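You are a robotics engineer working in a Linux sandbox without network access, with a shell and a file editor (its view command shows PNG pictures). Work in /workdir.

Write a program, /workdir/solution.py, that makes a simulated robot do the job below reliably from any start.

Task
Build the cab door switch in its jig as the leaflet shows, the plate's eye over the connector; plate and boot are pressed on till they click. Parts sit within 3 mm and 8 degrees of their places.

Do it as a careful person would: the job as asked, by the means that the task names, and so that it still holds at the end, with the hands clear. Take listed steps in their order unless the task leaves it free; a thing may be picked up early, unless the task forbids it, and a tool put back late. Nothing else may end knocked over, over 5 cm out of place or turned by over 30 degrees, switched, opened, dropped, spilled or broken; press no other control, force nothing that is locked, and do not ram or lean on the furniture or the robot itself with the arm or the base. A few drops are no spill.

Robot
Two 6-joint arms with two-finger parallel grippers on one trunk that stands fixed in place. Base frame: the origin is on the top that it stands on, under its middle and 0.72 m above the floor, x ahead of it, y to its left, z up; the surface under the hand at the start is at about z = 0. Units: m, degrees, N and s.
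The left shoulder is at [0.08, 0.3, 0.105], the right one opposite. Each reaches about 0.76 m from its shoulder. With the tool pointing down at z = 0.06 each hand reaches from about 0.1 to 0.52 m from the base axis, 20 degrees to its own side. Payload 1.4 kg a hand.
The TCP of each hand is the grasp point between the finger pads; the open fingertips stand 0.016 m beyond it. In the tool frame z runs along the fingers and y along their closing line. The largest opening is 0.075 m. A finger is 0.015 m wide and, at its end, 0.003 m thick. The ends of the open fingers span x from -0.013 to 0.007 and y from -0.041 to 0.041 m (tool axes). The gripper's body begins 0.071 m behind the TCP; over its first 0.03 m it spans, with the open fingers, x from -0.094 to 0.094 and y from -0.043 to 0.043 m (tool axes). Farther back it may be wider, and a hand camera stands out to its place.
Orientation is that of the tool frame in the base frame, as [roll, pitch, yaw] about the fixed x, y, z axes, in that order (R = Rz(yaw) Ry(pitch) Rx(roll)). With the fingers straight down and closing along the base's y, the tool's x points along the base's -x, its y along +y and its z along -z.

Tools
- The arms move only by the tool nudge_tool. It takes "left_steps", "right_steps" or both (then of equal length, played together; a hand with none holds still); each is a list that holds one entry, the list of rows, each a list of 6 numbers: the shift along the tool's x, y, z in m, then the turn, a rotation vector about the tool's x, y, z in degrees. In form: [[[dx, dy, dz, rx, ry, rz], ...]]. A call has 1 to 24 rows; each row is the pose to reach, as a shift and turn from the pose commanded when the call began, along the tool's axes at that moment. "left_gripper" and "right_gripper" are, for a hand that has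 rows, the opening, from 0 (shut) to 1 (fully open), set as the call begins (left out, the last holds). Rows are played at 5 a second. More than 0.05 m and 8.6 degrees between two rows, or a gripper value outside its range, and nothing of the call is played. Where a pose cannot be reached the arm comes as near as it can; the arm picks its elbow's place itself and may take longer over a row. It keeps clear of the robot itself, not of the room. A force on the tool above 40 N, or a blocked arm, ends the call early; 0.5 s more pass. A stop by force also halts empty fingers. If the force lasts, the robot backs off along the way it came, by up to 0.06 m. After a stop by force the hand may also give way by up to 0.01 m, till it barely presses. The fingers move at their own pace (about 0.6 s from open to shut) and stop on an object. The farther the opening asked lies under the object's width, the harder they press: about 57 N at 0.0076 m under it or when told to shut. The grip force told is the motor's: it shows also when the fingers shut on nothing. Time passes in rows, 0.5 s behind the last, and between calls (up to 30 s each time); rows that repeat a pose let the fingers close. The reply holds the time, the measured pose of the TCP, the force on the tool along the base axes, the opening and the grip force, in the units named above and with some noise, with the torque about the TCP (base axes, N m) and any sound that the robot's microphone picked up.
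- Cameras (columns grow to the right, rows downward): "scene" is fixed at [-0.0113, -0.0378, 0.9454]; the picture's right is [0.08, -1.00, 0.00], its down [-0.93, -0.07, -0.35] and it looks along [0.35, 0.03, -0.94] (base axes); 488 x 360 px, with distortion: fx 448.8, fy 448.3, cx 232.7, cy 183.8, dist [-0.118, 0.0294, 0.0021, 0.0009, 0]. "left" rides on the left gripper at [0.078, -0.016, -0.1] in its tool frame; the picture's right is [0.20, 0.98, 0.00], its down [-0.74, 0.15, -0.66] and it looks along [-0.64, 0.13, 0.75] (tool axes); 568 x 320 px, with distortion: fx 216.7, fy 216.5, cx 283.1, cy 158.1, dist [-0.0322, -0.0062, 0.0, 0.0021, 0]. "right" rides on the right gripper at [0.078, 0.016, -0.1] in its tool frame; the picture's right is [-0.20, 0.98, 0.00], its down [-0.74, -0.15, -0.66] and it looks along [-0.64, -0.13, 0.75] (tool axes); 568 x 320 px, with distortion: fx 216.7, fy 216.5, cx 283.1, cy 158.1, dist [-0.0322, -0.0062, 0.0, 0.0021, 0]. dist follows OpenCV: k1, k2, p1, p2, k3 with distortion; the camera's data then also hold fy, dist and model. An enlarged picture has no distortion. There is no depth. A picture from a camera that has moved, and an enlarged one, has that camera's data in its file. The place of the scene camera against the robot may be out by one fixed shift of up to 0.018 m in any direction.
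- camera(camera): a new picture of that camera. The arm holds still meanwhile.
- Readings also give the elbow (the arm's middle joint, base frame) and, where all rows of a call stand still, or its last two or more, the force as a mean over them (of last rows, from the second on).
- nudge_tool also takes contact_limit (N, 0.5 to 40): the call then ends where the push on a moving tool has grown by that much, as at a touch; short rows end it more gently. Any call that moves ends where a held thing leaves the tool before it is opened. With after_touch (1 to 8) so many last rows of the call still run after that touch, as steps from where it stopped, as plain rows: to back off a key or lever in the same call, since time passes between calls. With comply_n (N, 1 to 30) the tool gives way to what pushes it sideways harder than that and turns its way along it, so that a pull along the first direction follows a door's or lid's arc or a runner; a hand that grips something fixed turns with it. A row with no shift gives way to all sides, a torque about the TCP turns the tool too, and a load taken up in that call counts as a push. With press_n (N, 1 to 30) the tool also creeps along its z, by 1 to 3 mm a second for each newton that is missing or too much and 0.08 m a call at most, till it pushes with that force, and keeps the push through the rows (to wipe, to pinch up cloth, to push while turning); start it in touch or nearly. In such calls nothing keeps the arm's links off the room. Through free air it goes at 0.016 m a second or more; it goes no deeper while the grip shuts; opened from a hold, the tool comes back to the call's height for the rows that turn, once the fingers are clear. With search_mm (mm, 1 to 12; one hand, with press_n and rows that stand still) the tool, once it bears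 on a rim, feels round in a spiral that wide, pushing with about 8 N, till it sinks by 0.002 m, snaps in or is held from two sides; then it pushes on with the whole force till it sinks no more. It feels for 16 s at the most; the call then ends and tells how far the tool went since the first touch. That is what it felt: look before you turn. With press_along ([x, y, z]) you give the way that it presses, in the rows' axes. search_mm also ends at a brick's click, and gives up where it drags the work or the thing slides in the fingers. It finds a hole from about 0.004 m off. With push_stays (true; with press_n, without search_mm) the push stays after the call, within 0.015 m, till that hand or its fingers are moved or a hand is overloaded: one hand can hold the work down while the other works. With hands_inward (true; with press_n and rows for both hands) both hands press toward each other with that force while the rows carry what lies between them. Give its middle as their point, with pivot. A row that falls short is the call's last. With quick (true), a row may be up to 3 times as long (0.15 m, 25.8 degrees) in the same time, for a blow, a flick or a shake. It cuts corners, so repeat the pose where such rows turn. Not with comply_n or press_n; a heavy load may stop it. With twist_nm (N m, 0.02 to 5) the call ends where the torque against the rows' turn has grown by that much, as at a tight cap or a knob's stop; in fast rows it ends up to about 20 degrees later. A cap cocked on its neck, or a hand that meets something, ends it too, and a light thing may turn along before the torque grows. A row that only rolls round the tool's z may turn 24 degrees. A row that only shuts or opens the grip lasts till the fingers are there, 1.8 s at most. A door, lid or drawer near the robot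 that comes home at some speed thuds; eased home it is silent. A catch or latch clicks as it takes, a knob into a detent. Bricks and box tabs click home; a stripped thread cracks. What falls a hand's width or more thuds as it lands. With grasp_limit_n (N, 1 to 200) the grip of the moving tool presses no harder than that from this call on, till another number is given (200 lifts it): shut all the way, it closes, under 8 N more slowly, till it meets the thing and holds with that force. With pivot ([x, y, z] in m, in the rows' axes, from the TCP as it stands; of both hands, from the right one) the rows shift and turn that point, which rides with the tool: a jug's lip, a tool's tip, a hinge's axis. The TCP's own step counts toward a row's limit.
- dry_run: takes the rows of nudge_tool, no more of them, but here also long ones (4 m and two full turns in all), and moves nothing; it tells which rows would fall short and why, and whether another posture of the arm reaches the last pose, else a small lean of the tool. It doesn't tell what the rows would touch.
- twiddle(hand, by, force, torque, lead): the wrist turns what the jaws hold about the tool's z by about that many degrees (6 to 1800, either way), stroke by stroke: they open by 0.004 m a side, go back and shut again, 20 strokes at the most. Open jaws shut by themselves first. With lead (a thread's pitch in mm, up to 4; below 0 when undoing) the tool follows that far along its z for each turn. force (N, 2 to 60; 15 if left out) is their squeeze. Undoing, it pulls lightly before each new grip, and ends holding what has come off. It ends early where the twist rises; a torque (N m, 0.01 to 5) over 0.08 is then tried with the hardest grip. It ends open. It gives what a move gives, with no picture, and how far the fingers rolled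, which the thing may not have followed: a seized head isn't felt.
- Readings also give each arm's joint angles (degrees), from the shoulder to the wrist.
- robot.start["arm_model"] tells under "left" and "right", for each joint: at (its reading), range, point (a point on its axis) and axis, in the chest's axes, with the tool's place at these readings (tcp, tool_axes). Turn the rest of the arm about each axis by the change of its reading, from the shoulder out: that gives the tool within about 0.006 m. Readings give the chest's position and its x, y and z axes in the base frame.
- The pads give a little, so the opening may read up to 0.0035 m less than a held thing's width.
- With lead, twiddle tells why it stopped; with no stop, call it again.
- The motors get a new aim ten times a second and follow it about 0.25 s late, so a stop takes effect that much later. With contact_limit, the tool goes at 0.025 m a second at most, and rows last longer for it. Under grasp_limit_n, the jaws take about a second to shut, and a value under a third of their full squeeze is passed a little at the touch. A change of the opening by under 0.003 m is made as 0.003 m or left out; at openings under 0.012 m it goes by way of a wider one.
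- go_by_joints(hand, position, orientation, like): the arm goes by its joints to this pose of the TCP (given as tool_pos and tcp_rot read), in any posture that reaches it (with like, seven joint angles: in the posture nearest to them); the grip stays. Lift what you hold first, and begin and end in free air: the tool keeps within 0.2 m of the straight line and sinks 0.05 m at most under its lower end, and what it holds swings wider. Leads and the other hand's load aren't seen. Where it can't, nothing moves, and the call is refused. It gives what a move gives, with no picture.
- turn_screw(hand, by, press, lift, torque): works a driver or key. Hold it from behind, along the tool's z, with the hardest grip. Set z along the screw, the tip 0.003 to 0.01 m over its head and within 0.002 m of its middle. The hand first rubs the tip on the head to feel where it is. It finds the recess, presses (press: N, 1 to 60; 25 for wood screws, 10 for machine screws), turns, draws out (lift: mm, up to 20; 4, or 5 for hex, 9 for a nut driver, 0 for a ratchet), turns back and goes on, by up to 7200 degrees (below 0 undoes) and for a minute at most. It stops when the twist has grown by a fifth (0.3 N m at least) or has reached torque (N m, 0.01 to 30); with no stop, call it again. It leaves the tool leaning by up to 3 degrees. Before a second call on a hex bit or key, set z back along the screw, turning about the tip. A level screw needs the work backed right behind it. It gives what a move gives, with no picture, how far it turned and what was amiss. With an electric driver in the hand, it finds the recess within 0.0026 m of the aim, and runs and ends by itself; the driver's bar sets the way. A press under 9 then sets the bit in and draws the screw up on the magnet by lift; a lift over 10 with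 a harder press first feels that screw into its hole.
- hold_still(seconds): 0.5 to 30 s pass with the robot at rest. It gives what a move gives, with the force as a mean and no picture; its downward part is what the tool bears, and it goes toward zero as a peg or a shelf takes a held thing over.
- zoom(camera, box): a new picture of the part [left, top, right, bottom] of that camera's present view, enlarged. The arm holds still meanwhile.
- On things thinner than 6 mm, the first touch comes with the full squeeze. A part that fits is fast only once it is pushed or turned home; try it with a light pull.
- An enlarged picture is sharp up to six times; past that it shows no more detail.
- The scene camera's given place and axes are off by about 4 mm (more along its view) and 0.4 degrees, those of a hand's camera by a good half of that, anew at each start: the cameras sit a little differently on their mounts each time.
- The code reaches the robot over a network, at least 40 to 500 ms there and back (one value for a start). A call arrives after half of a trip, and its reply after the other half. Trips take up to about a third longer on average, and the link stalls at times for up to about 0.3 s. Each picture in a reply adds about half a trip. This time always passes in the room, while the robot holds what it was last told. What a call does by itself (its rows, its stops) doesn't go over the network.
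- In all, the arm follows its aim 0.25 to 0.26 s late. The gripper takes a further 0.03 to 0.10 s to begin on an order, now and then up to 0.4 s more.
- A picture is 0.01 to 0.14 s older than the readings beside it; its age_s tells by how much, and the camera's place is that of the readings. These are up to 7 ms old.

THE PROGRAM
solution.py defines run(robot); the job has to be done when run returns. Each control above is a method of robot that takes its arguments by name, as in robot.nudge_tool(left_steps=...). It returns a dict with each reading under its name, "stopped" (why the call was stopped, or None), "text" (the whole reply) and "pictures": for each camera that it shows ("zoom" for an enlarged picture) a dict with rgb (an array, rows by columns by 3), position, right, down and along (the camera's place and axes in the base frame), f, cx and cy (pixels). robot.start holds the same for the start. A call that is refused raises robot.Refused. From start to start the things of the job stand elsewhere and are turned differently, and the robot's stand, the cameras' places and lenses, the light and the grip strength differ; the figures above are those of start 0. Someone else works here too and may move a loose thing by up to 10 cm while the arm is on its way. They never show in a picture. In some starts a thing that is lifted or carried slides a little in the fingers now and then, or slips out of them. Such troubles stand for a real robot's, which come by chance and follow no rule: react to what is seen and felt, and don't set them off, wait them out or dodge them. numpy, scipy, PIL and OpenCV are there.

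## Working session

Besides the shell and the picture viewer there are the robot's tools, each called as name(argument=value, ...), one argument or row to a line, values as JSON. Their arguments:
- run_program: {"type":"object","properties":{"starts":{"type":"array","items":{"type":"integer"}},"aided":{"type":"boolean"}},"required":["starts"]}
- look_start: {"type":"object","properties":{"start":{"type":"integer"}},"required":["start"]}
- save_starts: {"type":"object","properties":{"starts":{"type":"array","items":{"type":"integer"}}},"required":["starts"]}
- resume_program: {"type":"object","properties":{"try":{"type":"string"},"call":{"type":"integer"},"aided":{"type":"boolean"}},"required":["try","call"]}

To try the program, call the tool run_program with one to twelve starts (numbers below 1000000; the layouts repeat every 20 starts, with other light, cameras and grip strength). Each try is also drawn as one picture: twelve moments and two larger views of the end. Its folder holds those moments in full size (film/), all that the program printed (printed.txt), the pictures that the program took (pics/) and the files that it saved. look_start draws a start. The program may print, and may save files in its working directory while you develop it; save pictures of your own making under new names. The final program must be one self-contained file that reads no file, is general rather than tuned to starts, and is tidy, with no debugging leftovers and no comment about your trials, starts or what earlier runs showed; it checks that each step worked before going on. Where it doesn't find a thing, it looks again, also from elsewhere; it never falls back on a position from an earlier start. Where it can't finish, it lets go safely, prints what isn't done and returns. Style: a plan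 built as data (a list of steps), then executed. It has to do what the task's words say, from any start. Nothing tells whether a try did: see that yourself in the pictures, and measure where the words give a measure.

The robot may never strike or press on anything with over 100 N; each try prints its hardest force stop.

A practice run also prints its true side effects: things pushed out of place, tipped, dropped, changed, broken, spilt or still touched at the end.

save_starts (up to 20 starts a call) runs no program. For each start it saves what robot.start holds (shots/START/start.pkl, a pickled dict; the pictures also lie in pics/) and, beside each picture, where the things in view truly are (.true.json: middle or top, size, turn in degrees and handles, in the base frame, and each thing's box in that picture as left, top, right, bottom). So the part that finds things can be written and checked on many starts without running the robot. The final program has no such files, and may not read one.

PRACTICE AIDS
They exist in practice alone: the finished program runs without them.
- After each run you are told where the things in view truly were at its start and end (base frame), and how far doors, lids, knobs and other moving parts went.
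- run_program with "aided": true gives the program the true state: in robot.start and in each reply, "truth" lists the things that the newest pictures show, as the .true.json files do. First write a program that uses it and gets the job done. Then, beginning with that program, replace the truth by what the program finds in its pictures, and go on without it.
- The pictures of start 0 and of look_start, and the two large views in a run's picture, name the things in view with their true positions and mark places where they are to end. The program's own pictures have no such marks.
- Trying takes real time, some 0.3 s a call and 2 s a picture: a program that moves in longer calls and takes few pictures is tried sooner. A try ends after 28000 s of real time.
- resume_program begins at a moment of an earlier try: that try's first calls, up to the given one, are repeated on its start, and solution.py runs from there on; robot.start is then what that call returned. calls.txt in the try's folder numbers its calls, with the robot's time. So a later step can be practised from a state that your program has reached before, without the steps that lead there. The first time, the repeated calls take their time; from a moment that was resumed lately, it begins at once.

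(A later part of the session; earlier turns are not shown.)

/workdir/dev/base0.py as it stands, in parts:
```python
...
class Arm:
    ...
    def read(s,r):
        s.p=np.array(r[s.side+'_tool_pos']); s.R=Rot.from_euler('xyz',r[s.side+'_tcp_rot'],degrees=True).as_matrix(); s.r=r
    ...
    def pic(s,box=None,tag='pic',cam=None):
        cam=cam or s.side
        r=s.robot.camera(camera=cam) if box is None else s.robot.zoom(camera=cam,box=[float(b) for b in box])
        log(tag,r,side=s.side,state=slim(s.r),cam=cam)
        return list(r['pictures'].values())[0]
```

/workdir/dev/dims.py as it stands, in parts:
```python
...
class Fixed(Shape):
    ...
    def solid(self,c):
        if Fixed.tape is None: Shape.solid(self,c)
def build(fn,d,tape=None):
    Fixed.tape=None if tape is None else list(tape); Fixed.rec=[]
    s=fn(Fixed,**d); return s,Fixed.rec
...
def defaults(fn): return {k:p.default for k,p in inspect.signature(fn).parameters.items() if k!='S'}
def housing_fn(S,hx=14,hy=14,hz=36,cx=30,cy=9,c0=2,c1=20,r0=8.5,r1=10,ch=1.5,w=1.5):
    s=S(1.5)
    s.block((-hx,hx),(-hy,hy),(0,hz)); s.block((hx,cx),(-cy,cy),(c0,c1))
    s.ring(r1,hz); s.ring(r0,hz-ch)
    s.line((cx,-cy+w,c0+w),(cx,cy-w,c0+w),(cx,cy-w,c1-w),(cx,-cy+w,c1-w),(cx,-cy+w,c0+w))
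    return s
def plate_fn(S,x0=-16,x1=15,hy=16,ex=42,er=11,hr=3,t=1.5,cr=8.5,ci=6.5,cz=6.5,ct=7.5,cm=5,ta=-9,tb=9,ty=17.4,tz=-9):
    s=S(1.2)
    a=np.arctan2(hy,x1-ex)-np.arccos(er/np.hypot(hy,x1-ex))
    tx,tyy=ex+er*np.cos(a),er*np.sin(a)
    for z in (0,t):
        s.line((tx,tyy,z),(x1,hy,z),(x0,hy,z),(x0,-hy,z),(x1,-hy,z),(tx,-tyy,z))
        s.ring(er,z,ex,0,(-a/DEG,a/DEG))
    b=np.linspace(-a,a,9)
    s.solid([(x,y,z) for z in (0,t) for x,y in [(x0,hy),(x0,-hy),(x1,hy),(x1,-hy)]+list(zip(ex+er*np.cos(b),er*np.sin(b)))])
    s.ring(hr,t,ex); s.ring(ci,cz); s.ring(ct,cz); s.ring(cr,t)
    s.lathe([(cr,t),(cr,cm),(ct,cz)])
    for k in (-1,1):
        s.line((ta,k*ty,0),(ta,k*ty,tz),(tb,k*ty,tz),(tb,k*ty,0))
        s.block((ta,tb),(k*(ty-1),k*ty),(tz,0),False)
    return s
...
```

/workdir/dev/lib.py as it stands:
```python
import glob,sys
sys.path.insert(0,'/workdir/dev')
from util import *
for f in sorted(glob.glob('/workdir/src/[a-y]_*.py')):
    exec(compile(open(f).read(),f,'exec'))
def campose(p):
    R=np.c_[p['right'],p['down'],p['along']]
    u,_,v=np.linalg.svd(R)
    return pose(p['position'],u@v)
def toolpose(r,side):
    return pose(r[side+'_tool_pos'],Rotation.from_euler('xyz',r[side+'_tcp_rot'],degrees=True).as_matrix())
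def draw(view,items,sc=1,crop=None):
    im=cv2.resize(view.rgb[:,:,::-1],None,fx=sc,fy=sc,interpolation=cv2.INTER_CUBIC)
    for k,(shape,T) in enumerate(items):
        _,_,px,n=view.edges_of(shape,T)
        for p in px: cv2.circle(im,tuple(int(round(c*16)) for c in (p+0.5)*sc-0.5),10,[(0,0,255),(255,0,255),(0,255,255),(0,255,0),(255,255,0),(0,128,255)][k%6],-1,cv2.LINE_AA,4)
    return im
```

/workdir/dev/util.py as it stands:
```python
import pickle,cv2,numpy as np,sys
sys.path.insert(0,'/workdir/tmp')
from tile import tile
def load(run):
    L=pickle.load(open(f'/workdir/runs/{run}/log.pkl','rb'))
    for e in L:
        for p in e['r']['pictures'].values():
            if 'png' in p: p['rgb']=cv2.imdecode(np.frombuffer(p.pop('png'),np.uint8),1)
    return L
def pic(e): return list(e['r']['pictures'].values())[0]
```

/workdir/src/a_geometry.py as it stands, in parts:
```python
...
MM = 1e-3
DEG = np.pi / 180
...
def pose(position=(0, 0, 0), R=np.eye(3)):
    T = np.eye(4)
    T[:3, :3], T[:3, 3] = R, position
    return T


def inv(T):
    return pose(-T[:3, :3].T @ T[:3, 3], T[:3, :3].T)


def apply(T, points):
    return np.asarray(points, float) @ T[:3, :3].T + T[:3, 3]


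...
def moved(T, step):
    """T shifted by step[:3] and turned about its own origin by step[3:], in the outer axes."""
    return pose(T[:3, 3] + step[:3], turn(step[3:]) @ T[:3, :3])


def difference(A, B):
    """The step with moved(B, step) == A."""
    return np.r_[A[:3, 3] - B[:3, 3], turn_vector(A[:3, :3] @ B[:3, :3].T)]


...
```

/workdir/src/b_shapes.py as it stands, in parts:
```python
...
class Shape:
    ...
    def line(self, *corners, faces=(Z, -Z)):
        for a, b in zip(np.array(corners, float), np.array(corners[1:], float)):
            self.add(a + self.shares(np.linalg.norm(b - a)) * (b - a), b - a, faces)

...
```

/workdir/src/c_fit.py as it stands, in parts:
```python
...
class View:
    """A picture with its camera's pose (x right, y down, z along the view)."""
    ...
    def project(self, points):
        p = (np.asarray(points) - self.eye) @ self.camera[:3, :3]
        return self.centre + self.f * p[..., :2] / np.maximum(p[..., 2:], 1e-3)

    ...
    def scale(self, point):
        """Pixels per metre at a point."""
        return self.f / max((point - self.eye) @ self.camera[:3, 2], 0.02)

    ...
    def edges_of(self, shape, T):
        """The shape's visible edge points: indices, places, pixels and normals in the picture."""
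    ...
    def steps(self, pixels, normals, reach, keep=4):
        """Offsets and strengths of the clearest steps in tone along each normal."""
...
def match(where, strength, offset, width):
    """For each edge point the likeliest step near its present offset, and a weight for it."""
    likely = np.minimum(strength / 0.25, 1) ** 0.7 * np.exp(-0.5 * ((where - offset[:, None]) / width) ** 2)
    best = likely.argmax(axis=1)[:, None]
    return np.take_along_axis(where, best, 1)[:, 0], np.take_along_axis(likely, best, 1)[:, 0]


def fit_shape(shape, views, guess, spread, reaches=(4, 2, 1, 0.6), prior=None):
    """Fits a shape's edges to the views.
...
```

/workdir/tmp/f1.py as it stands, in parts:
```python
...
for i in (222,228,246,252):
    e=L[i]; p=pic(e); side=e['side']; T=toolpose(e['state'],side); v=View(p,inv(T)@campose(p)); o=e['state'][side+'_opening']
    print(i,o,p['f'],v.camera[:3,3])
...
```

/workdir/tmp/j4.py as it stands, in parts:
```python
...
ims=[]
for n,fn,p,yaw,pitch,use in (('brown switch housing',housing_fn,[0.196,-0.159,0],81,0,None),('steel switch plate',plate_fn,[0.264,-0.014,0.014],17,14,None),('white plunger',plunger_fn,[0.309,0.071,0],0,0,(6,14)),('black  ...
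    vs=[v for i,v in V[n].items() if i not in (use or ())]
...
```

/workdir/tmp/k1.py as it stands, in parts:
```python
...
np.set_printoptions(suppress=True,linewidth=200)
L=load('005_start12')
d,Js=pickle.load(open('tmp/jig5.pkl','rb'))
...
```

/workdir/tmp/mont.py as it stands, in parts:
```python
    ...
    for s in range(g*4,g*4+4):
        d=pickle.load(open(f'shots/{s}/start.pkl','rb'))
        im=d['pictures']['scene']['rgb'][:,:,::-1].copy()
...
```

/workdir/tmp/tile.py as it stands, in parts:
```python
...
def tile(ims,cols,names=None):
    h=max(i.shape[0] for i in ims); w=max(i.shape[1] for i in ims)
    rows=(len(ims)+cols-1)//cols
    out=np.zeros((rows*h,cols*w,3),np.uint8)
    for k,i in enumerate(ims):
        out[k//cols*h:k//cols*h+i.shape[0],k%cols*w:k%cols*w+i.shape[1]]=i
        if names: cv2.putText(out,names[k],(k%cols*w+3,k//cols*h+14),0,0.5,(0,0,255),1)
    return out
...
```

View /workdir/tmp/a.png

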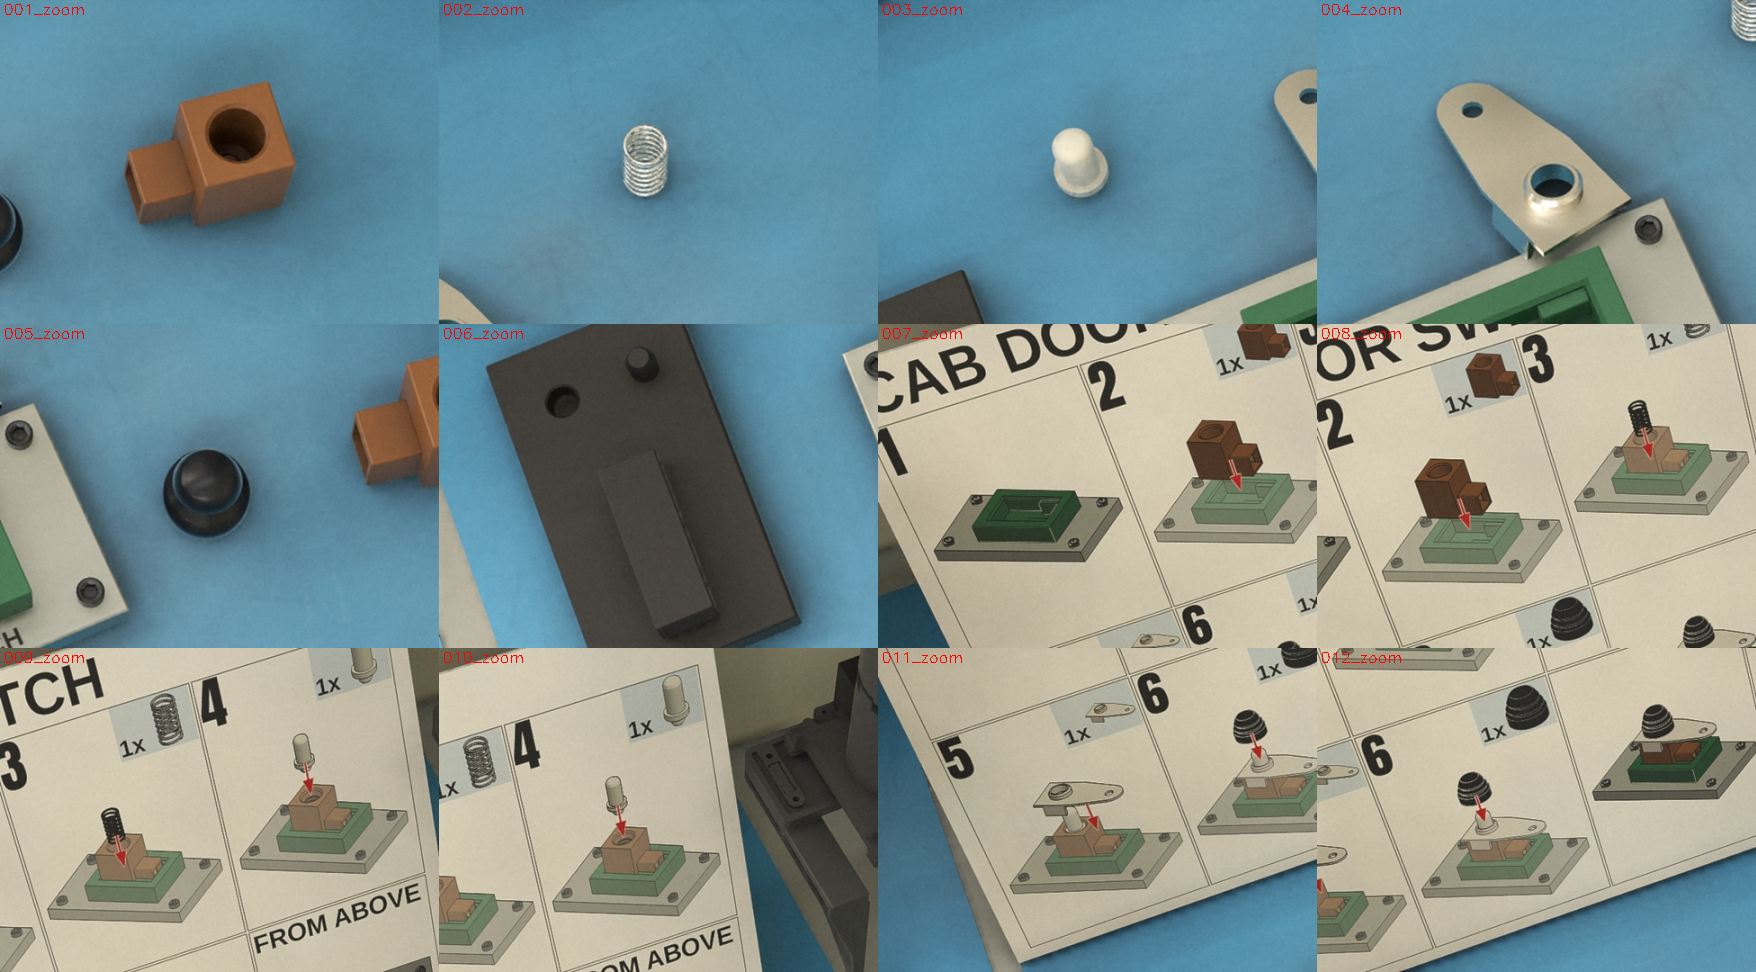

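```bash
cd /workdir; cat > tmp/v.py <<'E'
exec(open('/workdir/dev/dims.py').read())
L=load('006_start12')
ims=[]
for i in (221,227,228,231,233,240):
    while not L[i]['r']['pictures']: i+=1
    p=pic(L[i]); ims.append(cv2.resize((255*(p['rgb'][:,:,::-1]/255.)**0.5).astype(np.uint8),None,fx=1.5,fy=1.5,interpolation=cv2.INTER_CUBIC))
cv2.imwrite('tmp/a.png',tile(ims,2))
E
python3 tmp/v.py
```

```text
(no output)
```

View /workdir/tmp/a.png

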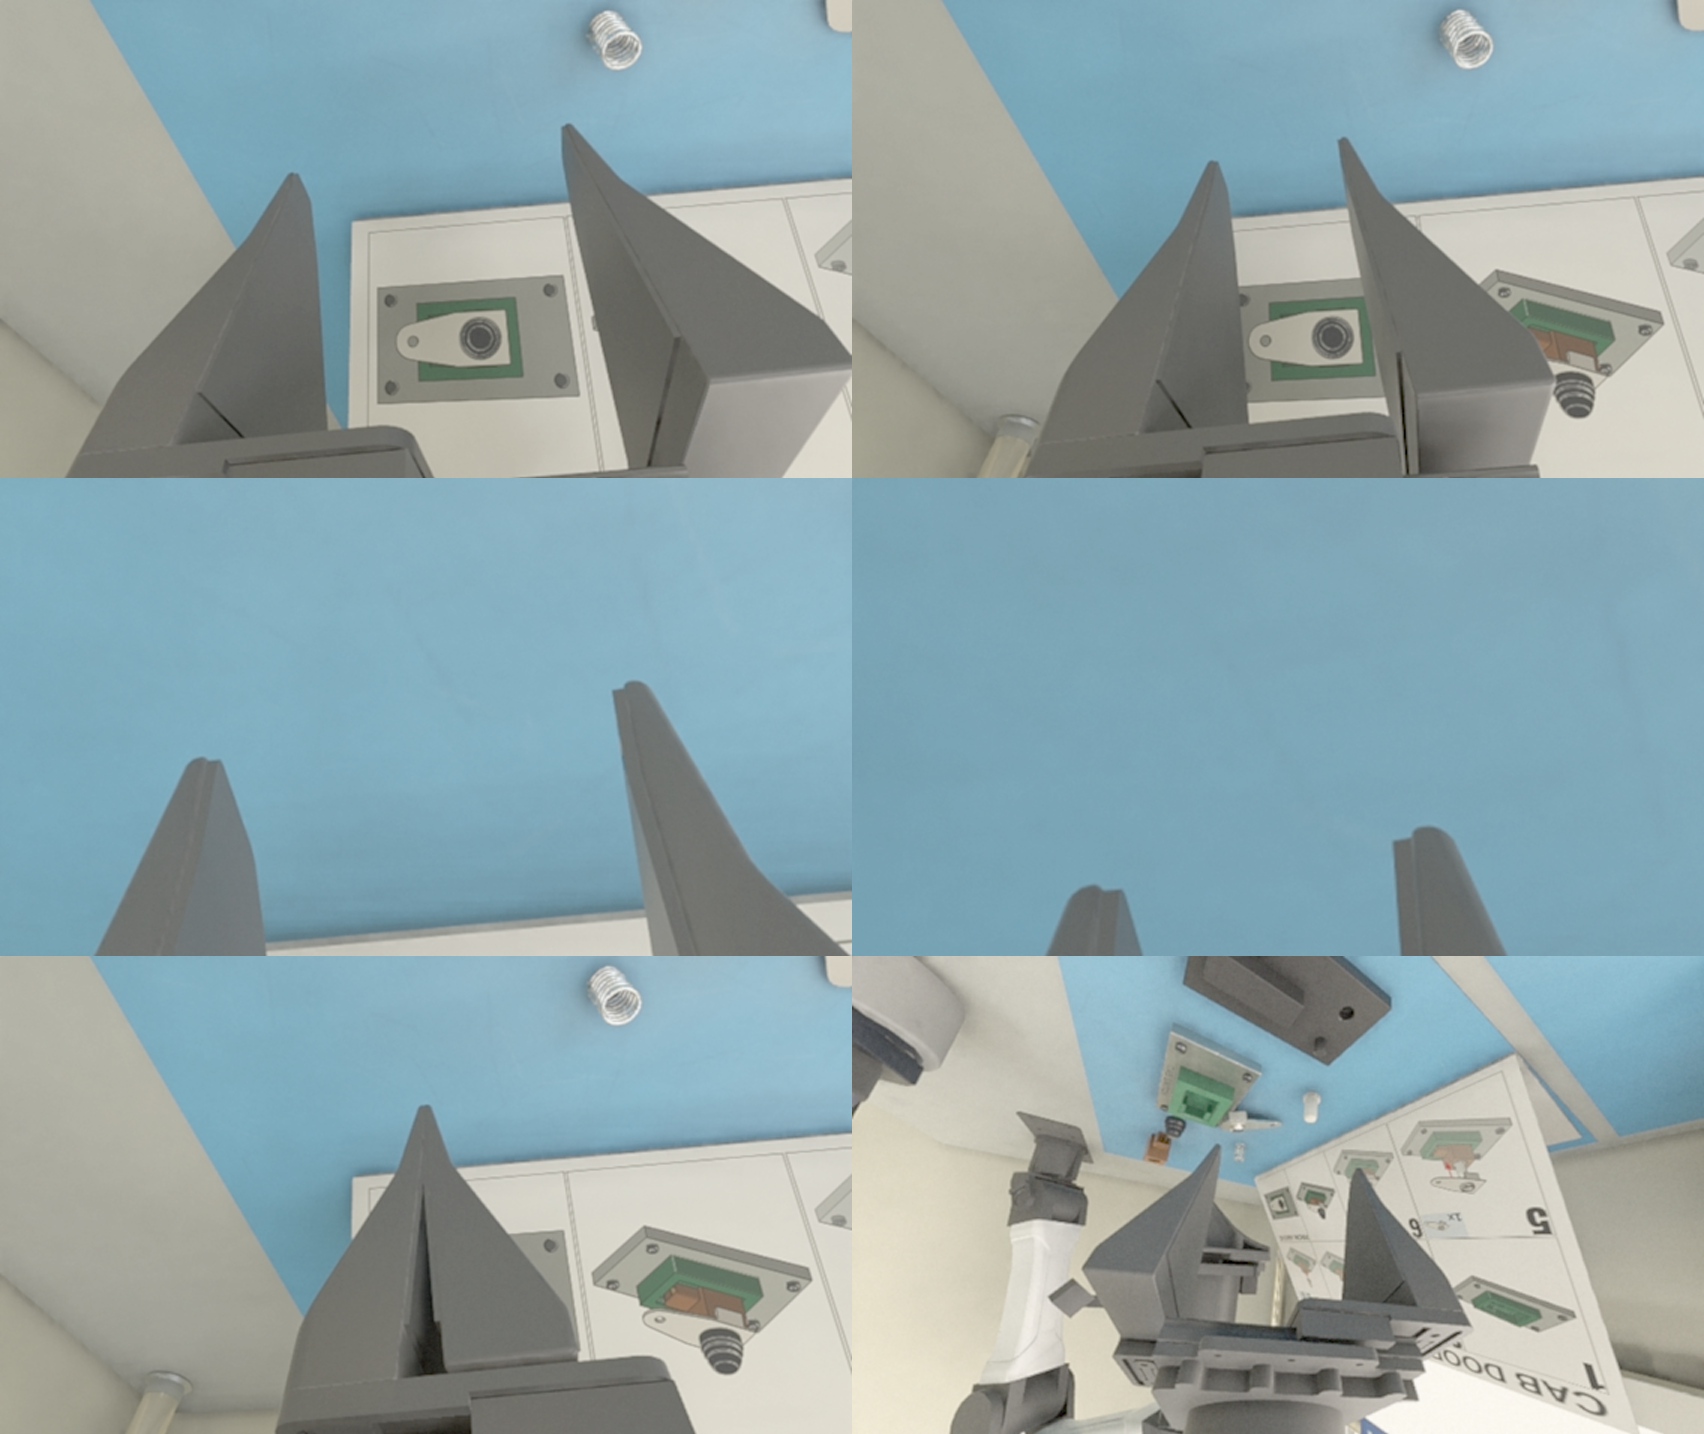

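```bash
cd /workdir; cat >> dev/dims.py <<'E'

def fingers_fn(S,o=75,xb=7,tz=16,xa=-4,t0=2.7,kz=-4,t1=6,xk=7.5,bz=-50,t2=18,xc=9,yi=0.0,px=-13,pz=9,qx=-50,qy=1,qz=-21,ez=15.5):
    s=S(1.5)
    for k in (-1,1):
        y=lambda t:k*(o/2+yi+t)
        s.line((xb,y(t0),tz-1),(xk,y(t1),kz),(xc,y(t2),bz))
        s.line((xb,y(0.2),ez),(xb,y(t0-0.7),ez))
        if o>20 or 1:
            s.line((xb,y(0),tz-1),(xb,y(0),kz))
            s.line((xa,y(0),tz),(px,y(0),pz),(qx,y(qy),qz))
        s.solid([(xb,y(0),tz),(xb,y(t0),tz),(xa,y(0),tz),(xa,y(t0),tz),(xk,y(0),kz),(xk,y(t1),kz),(px,y(0),pz),(-28,y(0.3),kz),(-28,y(4),kz)])
        s.solid([(xk,y(0),kz),(xk,y(t1),kz),(-28,y(0.3),kz),(-28,y(4),kz),(xc,y(t2),bz),(xc,y(2),bz),(-85,y(2),bz),(-85,y(10),bz)])
    return s
E
cat > tmp/f2.py <<'E'
exec(open('/workdir/dev/dims.py').read())
L=load('006_start12')
d=defaults(fingers_fn)
data={}
for side,ids in (('right',(221,222,224,225,227,228,230,231,233)),('left',(245,246,248,249,251,252,254,255,257))):
    data[side]=[]
    for i in ids:
        e=L[i]; p=pic(e); T=toolpose(e['state'],side); data[side].append((View(p,inv(T)@campose(p)),e['state'][side+'_opening']*1000))
Ts={}
for side in data:
    v,o=data[side][1]; sh=build(fingers_fn,{**d,'o':o})[0]
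    f=fit_shape(sh,[v,data[side][0][0]],np.eye(4),[.003]*3+[.2*DEG]*3,(6,4,2,1)); Ts[side]=f.pose; print(side,f.score,f.pose[:3,3]*1000)
free=[k for k in d if k not in('o','xb','tz','bz','qz')]
for reach in (2.5,1.5,1,0.7,0.5):
    D=[]
    for g,side in enumerate(data):
        for v,o in data[side]:
            sh,tape=build(fingers_fn,{**d,'o':o}); idx,pl,px,n=v.edges_of(sh,Ts[side]); sc=v.scale(np.zeros(3)); w=max(reach*MM*sc,2)
            if len(idx)<8: continue
            t,wt=match(*v.steps(px,n,w),np.zeros(len(px)),w*.5); ok=wt>.1
            D.append((g,side,v,o,tape,idx[ok],px[ok]+n[ok]*t[ok,None],n[ok],np.sqrt(wt[ok])/sc/MM))
    nf=len(free); x0=np.r_[[d[k] for k in free],np.zeros(12)]; U=np.array([MM]*3+[DEG]*3)
    def res(x):
        dd={**d,**dict(zip(free,x))}; out=[]
        for g,side,v,o,tape,idx,tg,n,w in D:
            s=build(fingers_fn,{**dd,'o':o},tape)[0]; T=moved(Ts[side],x[nf+6*g:nf+6*g+6]*U)
            out.append(((v.project(apply(T,s.edges[idx,0]))-tg)*n).sum(1)*w)
        for g,side in enumerate(data): out.append(difference(moved(Ts[side],x[nf+6*g:nf+6*g+6]*U),np.eye(4))/U/[2.3,2.3,2.3,.25,.25,.25]*.5)
        return np.concatenate(out+[(x[:nf]-x0[:nf])*.1])
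    s=least_squares(res,x0,loss='soft_l1',f_scale=.1,max_nfev=6)
    d.update({k:round(float(a),2) for k,a in zip(free,s.x)})
    for g,side in enumerate(data): Ts[side]=moved(Ts[side],s.x[nf+6*g:nf+6*g+6]*U)
print(d,np.median(np.abs(s.fun)),{k:(difference(T,np.eye(4))/U).round(2) for k,T in Ts.items()})
ims=[]
for side in data:
    for k in (1,4,5):
        v,o=data[side][k]; v.rgb=(255*(v.rgb/255.)**0.5).astype(np.uint8); ims.append(draw(v,[(build(fingers_fn,{**d,'o':o})[0],Ts[side])],1.2))
cv2.imwrite('tmp/a.png',tile(ims,3))
E
time python3 tmp/f2.py
```

```text
right 0.2471590909090909 [ 0.941135    0.83779963 -1.67255195]
left 0.5070821529745042 [-4.24777278  0.60195201 -0.45807584]
{'o': 75, 'xb': 7, 'tz': 16, 'xa': -5.88, 't0': 3.19, 'kz': -9.41, 't1': 7.47, 'xk': 6.31, 'bz': -50, 't2': 22.59, 'xc': 6.81, 'yi': 0.13, 'px': -15.1, 'pz': 6.33, 'qx': -45.25, 'qy': 2.59, 'qz': -21, 'ez': 17.76} 0.07364461817989656 {'right': array([ 1.42,  0.91, -3.67, -0.09, -1.9 , -0.32]), 'left': array([-4.77,  0.65,  1.22, -0.06, -1.8 , -0.35])}
real	0m6.009s
user	0m8.203s
sys	0m0.156s
```

View /workdir/tmp/a.png

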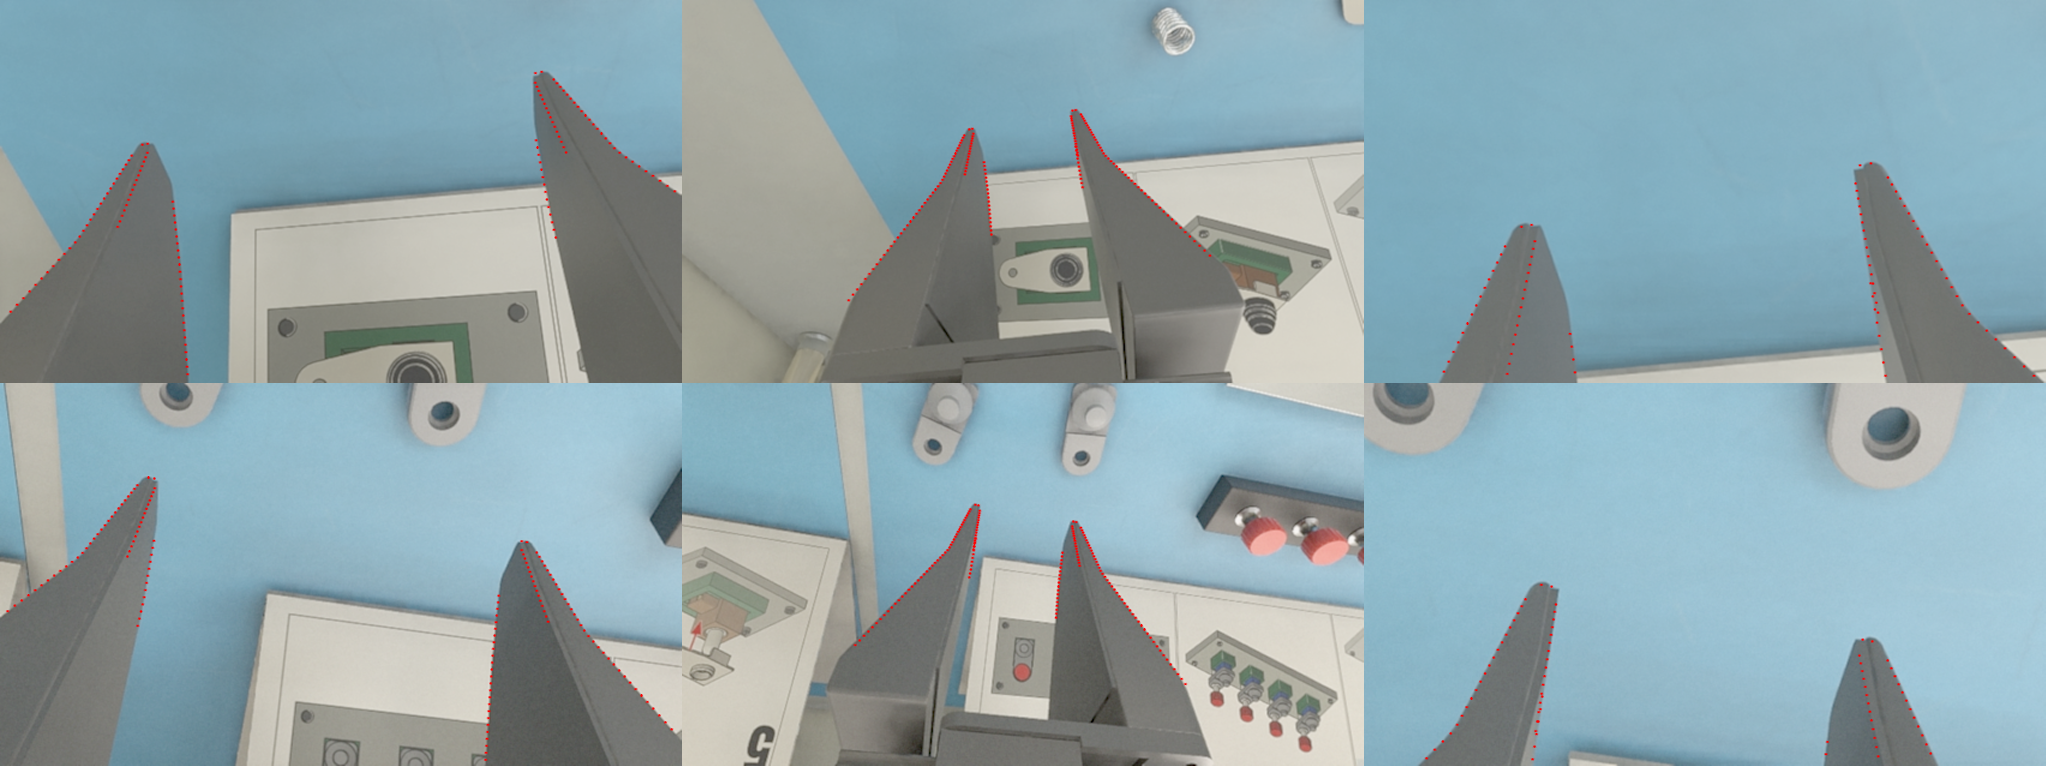

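```bash
cd /workdir; cat >> dev/lib.py <<'E'
def straight(p):
    p=dict(p)
    if 'dist' in p:
        K=np.array([[p['f'],0,p['cx']],[0,p.get('fy',p['f']),p['cy']],[0,0,1]]); K2=K.copy(); K2[1,1]=p['f']
        p['rgb']=cv2.undistort(np.ascontiguousarray(p['rgb']),K,np.array(p['dist'],float),None,K2)
    return p
def truth(s):
    import json
    D={}
    for f in glob.glob(f'/workdir/shots/{s}/pics/*.true.json'):
        j=json.load(open(f))
        if isinstance(j,dict): j=[v for v in j.values() if isinstance(v,list)][0] if any(isinstance(v,list) for v in j.values()) else []
        for t in j:
            if isinstance(t,dict): D.setdefault(t['name'],t)
    return D
np.set_printoptions(suppress=True,linewidth=200)
E
cat > tmp/f3.py <<'E'
exec(open('/workdir/dev/dims.py').read())
def fingers_fn(S,o=75,xb=6,tz=16,xa=-4,t0=3.2,kz=-9.4,t1=7.5,xk=6.3,bz=-50,t2=22.6,xc=7,yi=0.1,px=-15,pz=6,qx=-45,qy=2.6,qz=-21,ez=17.3):
    s=S(1.5)
    for k in (-1,1):
        y=lambda t:k*(o/2+yi+t)
        s.line((xb,y(t0),15),(xk,y(t1),kz),(xc,y(t2),bz))
        s.line((xb,y(0.2),ez),(xb,y(2.2),ez))
        s.line((xa,y(0),tz),(px,y(0),pz),(qx,y(qy),qz))
        s.solid([(xb,y(0.5),15),(xb,y(t0-.5),15),(xa+1,y(.5),15),(xk,y(0.5),kz),(xk,y(t1-.5),kz),(px+2,y(.5),pz-1),(-26,y(1.3),kz),(-26,y(4),kz)])
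    return s
L=load('006_start12')
d=defaults(fingers_fn)
data={}; Ts={}
for side,ids in (('right',(221,222,224,225,227,228,230,231,233)),('left',(245,246,248,249,251,252,254,255,257))):
    data[side]=[]
    for i in ids:
        e=L[i]; p=pic(e); T=toolpose(e['state'],side); data[side].append((View(p,inv(T)@campose(p)),e['state'][side+'_opening']*1000))
for s in range(20):
    st=pickle.load(open(f'shots/{s}/start.pkl','rb'))
    for side in('left','right'):
        p=straight(st['pictures'][side]); data[s,side]=[(View(p,inv(toolpose(st,side))@campose(p)),st[side+'_opening']*1000)]
for g in list(data):
    v,o=data[g][0]; sh=build(fingers_fn,{**d,'o':o})[0]
    f=max((fit_shape(sh,[v],pose([a,0,0]),[.003]*3+[.2*DEG]*3,(6,4,2,1,1),np.eye(4)) for a in(-.005,0,.005)),key=lambda f:f.score); Ts[g]=f.pose
    if f.score<.55: print(g,f.score); 
    if f.score<.55 and g not in('left','right'): del data[g]
free=[k for k in d if k not in('o','bz','qz','tz')]; U=np.array([MM]*3+[DEG]*3); ng=len(data)
for reach in (2,1.5,1,0.7,0.5):
    D=[]
    for g,side in enumerate(data):
        for v,o in data[side]:
            o=75 if o>74 else o
            sh,tape=build(fingers_fn,{**d,'o':o}); idx,pl,px,n=v.edges_of(sh,Ts[side]); sc=v.scale(np.zeros(3)); w=max(reach*MM*sc,2)
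            if len(idx)<8: continue
            t,wt=match(*v.steps(px,n,w),np.zeros(len(px)),w*.5); ok=wt>.1
            D.append((g,side,v,o,tape,idx[ok],px[ok]+n[ok]*t[ok,None],n[ok],np.sqrt(wt[ok])/sc/MM*min(1,sc/3000)))
    nf=len(free); x0=np.r_[[d[k] for k in free],np.zeros(6*ng)]; cache={}
    def res(x):
        dd={**d,**dict(zip(free,x))}; out=[]
        T2=[moved(Ts[side],x[nf+6*g:nf+6*g+6]*U) for g,side in enumerate(data)]
        for g,side,v,o,tape,idx,tg,n,w in D:
            key=(o,*x[:nf])
            if key not in cache: cache[key]=build(fingers_fn,{**dd,'o':o},tape)[0]
            r=((v.project(apply(T2[g],cache[key].edges[idx,0]))-tg)*n).sum(1)*w
            out.append(r/(1+(r/.15)**2)**.25)
        for T in T2: out.append(difference(T,np.eye(4))/U/[2.3,2.3,2.3,.25,.25,.25]*.3)
        return np.concatenate(out+[(x[:nf]-x0[:nf])*.1])
    s=least_squares(res,x0,max_nfev=4)
    d.update({k:round(float(a),2) for k,a in zip(free,s.x)})
    for g,side in enumerate(data): Ts[side]=moved(Ts[side],s.x[nf+6*g:nf+6*g+6]*U)
E_=np.array([difference(Ts[g],np.eye(4))/U for g in data])
print(d,np.median(np.abs(s.fun)),len(E_)); print(E_[:2].round(2)); print(E_.mean(0).round(2),E_.std(0).round(2),np.abs(E_).max(0).round(1))
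E
time python3 tmp/f3.py
```

```text
{'o': 75, 'xb': 5.6, 'tz': 16, 'xa': -4.96, 't0': 2.73, 'kz': -11.49, 't1': 7.28, 'xk': 5.95, 'bz': -50, 't2': 23.51, 'xc': 5.79, 'yi': 0.2, 'px': -17.64, 'pz': 2.05, 'qx': -38.49, 'qy': 1.41, 'qz': -21, 'ez': 15.7} 0.02812081945383607 42
[[ 2.28  0.95 -1.42 -0.15  0.01 -0.21]
 [-3.94  0.65  3.59  0.08  0.17 -0.39]]
[-0.   -0.26  0.    0.04  0.   -0.02] [2.27 1.58 2.04 0.12 0.09 0.09] [4.9 5.2 4.2 0.3 0.2 0.4]
real	0m26.179s
user	0m29.955s
sys	0m0.772s
```

```bash
cd /workdir; sed -i 's/^K=1.032/K=1.0/; s/\[0.196,-0.159,0\]/[0.189,-0.159,0]/' tmp/j4.py; python3 - <<'E'
import re
s=open('/workdir/dev/dims.py').read()
s=s.replace("hz=36,cx=30,cy=9,c0=2,c1=20,r0=8.5,r1=10,ch=1.5,w=1.5","hz=36,cx=29.7,cy=9,c0=0.8,c1=18.5,r0=8.3,r1=9.5,ch=1.5,w=1.6")
s=s.replace("x0=-16,x1=15,hy=16,ex=42,er=11,hr=3,t=1.5,cr=8.5,ci=6.5,cz=6.5,ct=7.5,cm=5,ta=-9,tb=9,ty=17.4,tz=-9","x0=-17.1,x1=14,hy=16.65,ex=42.3,er=11.15,hr=3.1,t=2,cr=9,ci=6.55,cz=7.1,ct=8,cm=6,ta=-9,tb=9,ty=17.1,tz=-9.4")
open('/workdir/dev/dims.py','w').write(s)
E
time python3 tmp/j4.py
```

```text
{'hx': 13.64, 'hy': 13.92, 'hz': 35.49, 'cx': 29.52, 'cy': 8.89, 'c0': -0.65, 'c1': 18.23, 'r0': 8.3, 'r1': 9.57, 'ch': 1.5, 'w': 1.67} mad 0.133
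brown switch housing 0.6004947433518862 [ 0.1884 -0.1545 -0.0001] [-0.6 -0.9 81.5]
{'x0': -17.13, 'x1': 14.04, 'hy': 16.65, 'ex': 42.28, 'er': 11.16, 'hr': 3.11, 't': 2.05, 'cr': 9.01, 'ci': 6.54, 'cz': 7.15, 'ct': 6.54, 'cm': 5.48, 'ta': -8.84, 'tb': 9.12, 'ty': 17.05, 'tz': -9.41} mad 0.068
steel switch plate 0.7755161384123291 [ 0.2582 -0.0091  0.0142] [10.9 14.7 16.6]
{'pr': 4.05, 'z1': 6.61, 'z2': 10.27, 'fr': 8.22, 'sr': 6.03, 'z5': 31.03, 'rr': 2.52} mad 0.165
white plunger 0.6203605514316013 [ 0.3018  0.0767 -0.0001] [  0.   -0.  -18.5]
{'r0': 12.82, 'z1': 8.17, 'r2': 12.25, 'z2': 10.68, 'r3': 12.25, 'z3': 11.31, 'r4': 9.96, 'z4': 14.93, 'r5': 10.51, 'z5': 15.82, 'r6': 7.39, 'z6': 21.71, 'r7': 6.0, 'z7': 22.0} mad 0.168
black rubber boot 0.5584281282316442 [ 0.1996 -0.0769  0.0004] [-0.  -0.  -9.8]
{'r': 6.8, 'h': 24.62, 'z0': 0.71} mad 0.092
coil spring 0.8131868131868132 [ 0.2932 -0.0902 -0.    ] [-0.  -0.   0.4]
real	0m10.773s
user	0m16.347s
sys	0m0.224s
```

View /workdir/tmp/a.png

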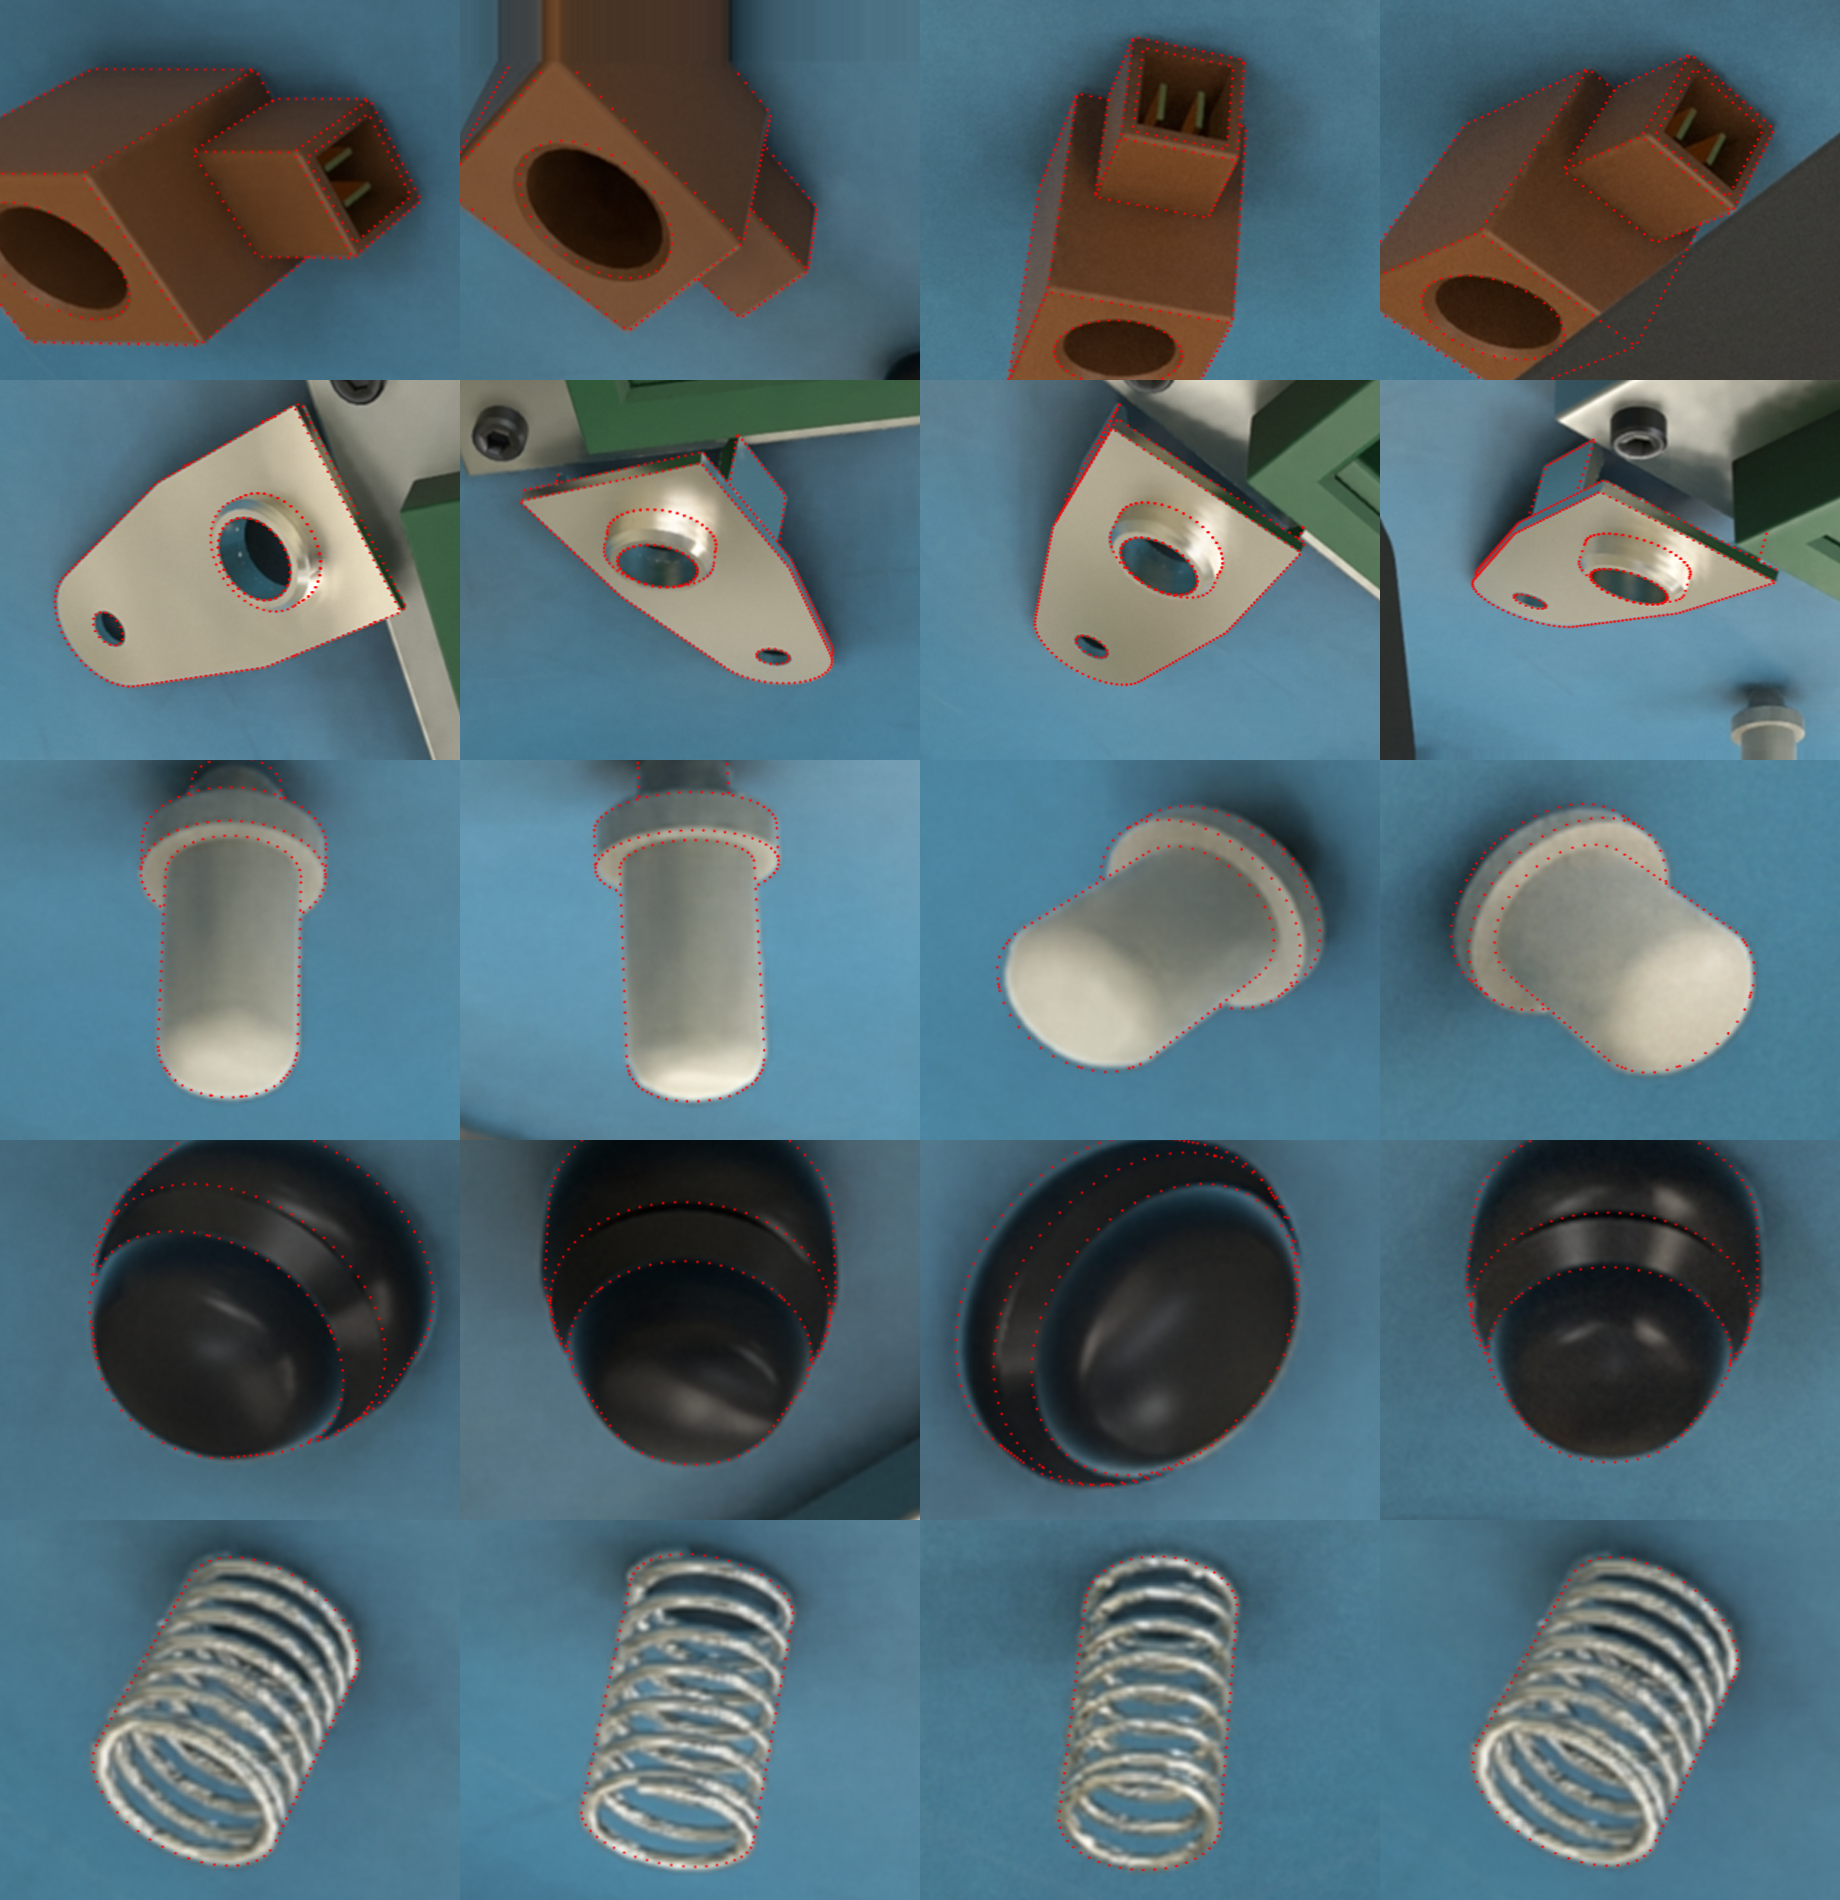

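```bash
cd /workdir; cat > tmp/v.py <<'E'
exec(open('/workdir/dev/dims.py').read())
seen=set()
for run in ('005_start12','006_start12','008_start19'):
    L=load(run)
    for e in L:
        r=e['r']; ks=tuple(sorted(k.replace('left','S').replace('right','S') for k in r))
        if (ks,r['stopped']) not in seen:
            seen.add((ks,r['stopped'])); print(run,e['tag'],r['stopped'],'\n',r['text'][:900] if e['tag']!='start' else '', '\n')
print({k:v for k,v in pic(L[[i for i,e in enumerate(L) if 'cam' in e][0]]).items() if k!='rgb'})
print({k:v for k,v in L[0]['r']['pictures']['left'].items() if k!='rgb'})
E
python3 tmp/v.py | cut -c1-260 | head -90; grep -h -i -o "short.\{0,200\}" runs/*/printed.txt | head -5
```

```text
005_start12 start None 
  

005_start12 move None 
 clock: 1.4
left_tool_pos: [0.3964, 0.2962, 0.1317]
left_tcp_rot: [-179.7, -1.2, -179.9]
left_contact_force: [0.4, 0.8, 0.6]
left_moment: [0.0, 0.03, -0.02]
left_opening: 0.075
left_grasp_force: 0.0
left_joint angles: [0.4, 25.7, 0.0, 71.7, 83.8, 89.7, 0.6]
left_elbow: [0.194, 0.299, 0.343]
right_tool_pos: [0.2715, -0.2967, 0.1188]
right_tcp_rot: [179.9, -0.5, -180.0]
right_contact_force: [0.2, 0.1, 0.9]
right_moment: [-0.02, 0.03, -0.01]
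right_opening: 0.075
right_grasp_force: 0.1
right_joint angles: [0.7, -3.1, 0.0, 109.2, 74.5, 89.9, 0.7]
right_elbow: [0.0659, -0.3001, 0.3689]
right joints allow a turn about the tool's z of: [120.0, -120.0]
chest position: [-0.0, -0.0, 0.105]
chest axes: [[1.0, 0.0, 0.0], [0.0, 1.0, 0.0], [0.0, 0.0, 1.0]] 

005_start12 full None 
 0.80 times; it has an f, cx and cy of its own 

005_start12 move None 
 clock: 5.7
left_tool_pos: [0.3964, 0.2963, 0.1317]
left_tcp_rot: [-179.7, -1.2, -179.9]
left_contact_force: [-0.2, -0.2, 0.7]
left_mean force: [-0.05, -0.35, 0.1]
left_moment: [0.02, 0.0, 0.01]
left_opening: 0.075
left_grasp_force: 0.0
left_joint angles: [0.4, 25.7, 0.0, 71.7, 83.8, 89.7, 0.6]
left_elbow: [0.194, 0.299, 0.343]
right_tool_pos: [0.2102, 0.0099, 0.09]
right_tcp_rot: [-180.0, 0.4, -90.3]
right_contact_force: [0.7, -1.0, -0.5]
right_mean force: [-0.69, -1.14, -0.52]
right_moment: [0.0, -0.02, 0.02]
right_opening: 0.075
right_grasp_force: 0.0
right_joint angles: [66.9, 24.9, 0.0, 82.0, 72.8, 89.8, -22.8]
right_elbow: [0.1111, -0.1791, 0.345]
right joints allow a turn about the tool's z of: [150.0, -90.0]
chest position: [-0.0, -0.0, 0.105]
chest axes: [[1.0, 0.0, 0.0], [0.0, 1.0, 0.0], [0.0, 0.0, 1.0]] 

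005_start12 jig None 
 2.10 times; it has an f, cx and cy of its own 

005_start12 white plunger None 
 4.28 times; it has an f, cx and cy of its own 

005_start12 steel switch plate None 
 3.26 times; it has an f, cx and cy of its own 

005_start12 jig None 
 2.03 times; it has an f, cx and cy of its own 

005_start12 jig None 
 2.00 times; it has an f, cx and cy of its own 

005_start12 brown switch housing None 
 3.11 times; it has an f, cx and cy of its own 

005_start12 coil spring None 
 4.64 times; it has an f, cx and cy of its own 

005_start12 white plunger None 
 4.35 times; it has an f, cx and cy of its own 

005_start12 black rubber boot None 
 3.49 times; it has an f, cx and cy of its own 

005_start12 jig None 
 2.43 times; it has an f, cx and cy of its own 

005_start12 coil spring None 
 3.14 times; it has an f, cx and cy of its own 

005_start12 white plunger None 
 5.68 times; it has an f, cx and cy of its own 

005_start12 steel switch plate None 
 4.36 times; it has an f, cx and cy of its own 
short: row 2, 3, 4, 5, 6, 7, 8 (row 2: joint 4 at its end (1 is at the shoulder); short by 0.015 m and 2.0 degrees; no clear posture reaches the last pose from here; it does with the tool turned by [15.0, 
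short': 'row 2, 3, 4, 5, 6, 7, 8 (row 2: joint 4 at its end (1 is at the shoulder); short by 0.015 m and 2.0 degrees; no clear posture reaches the last pose from here; it does with the tool turned by [15.0
```

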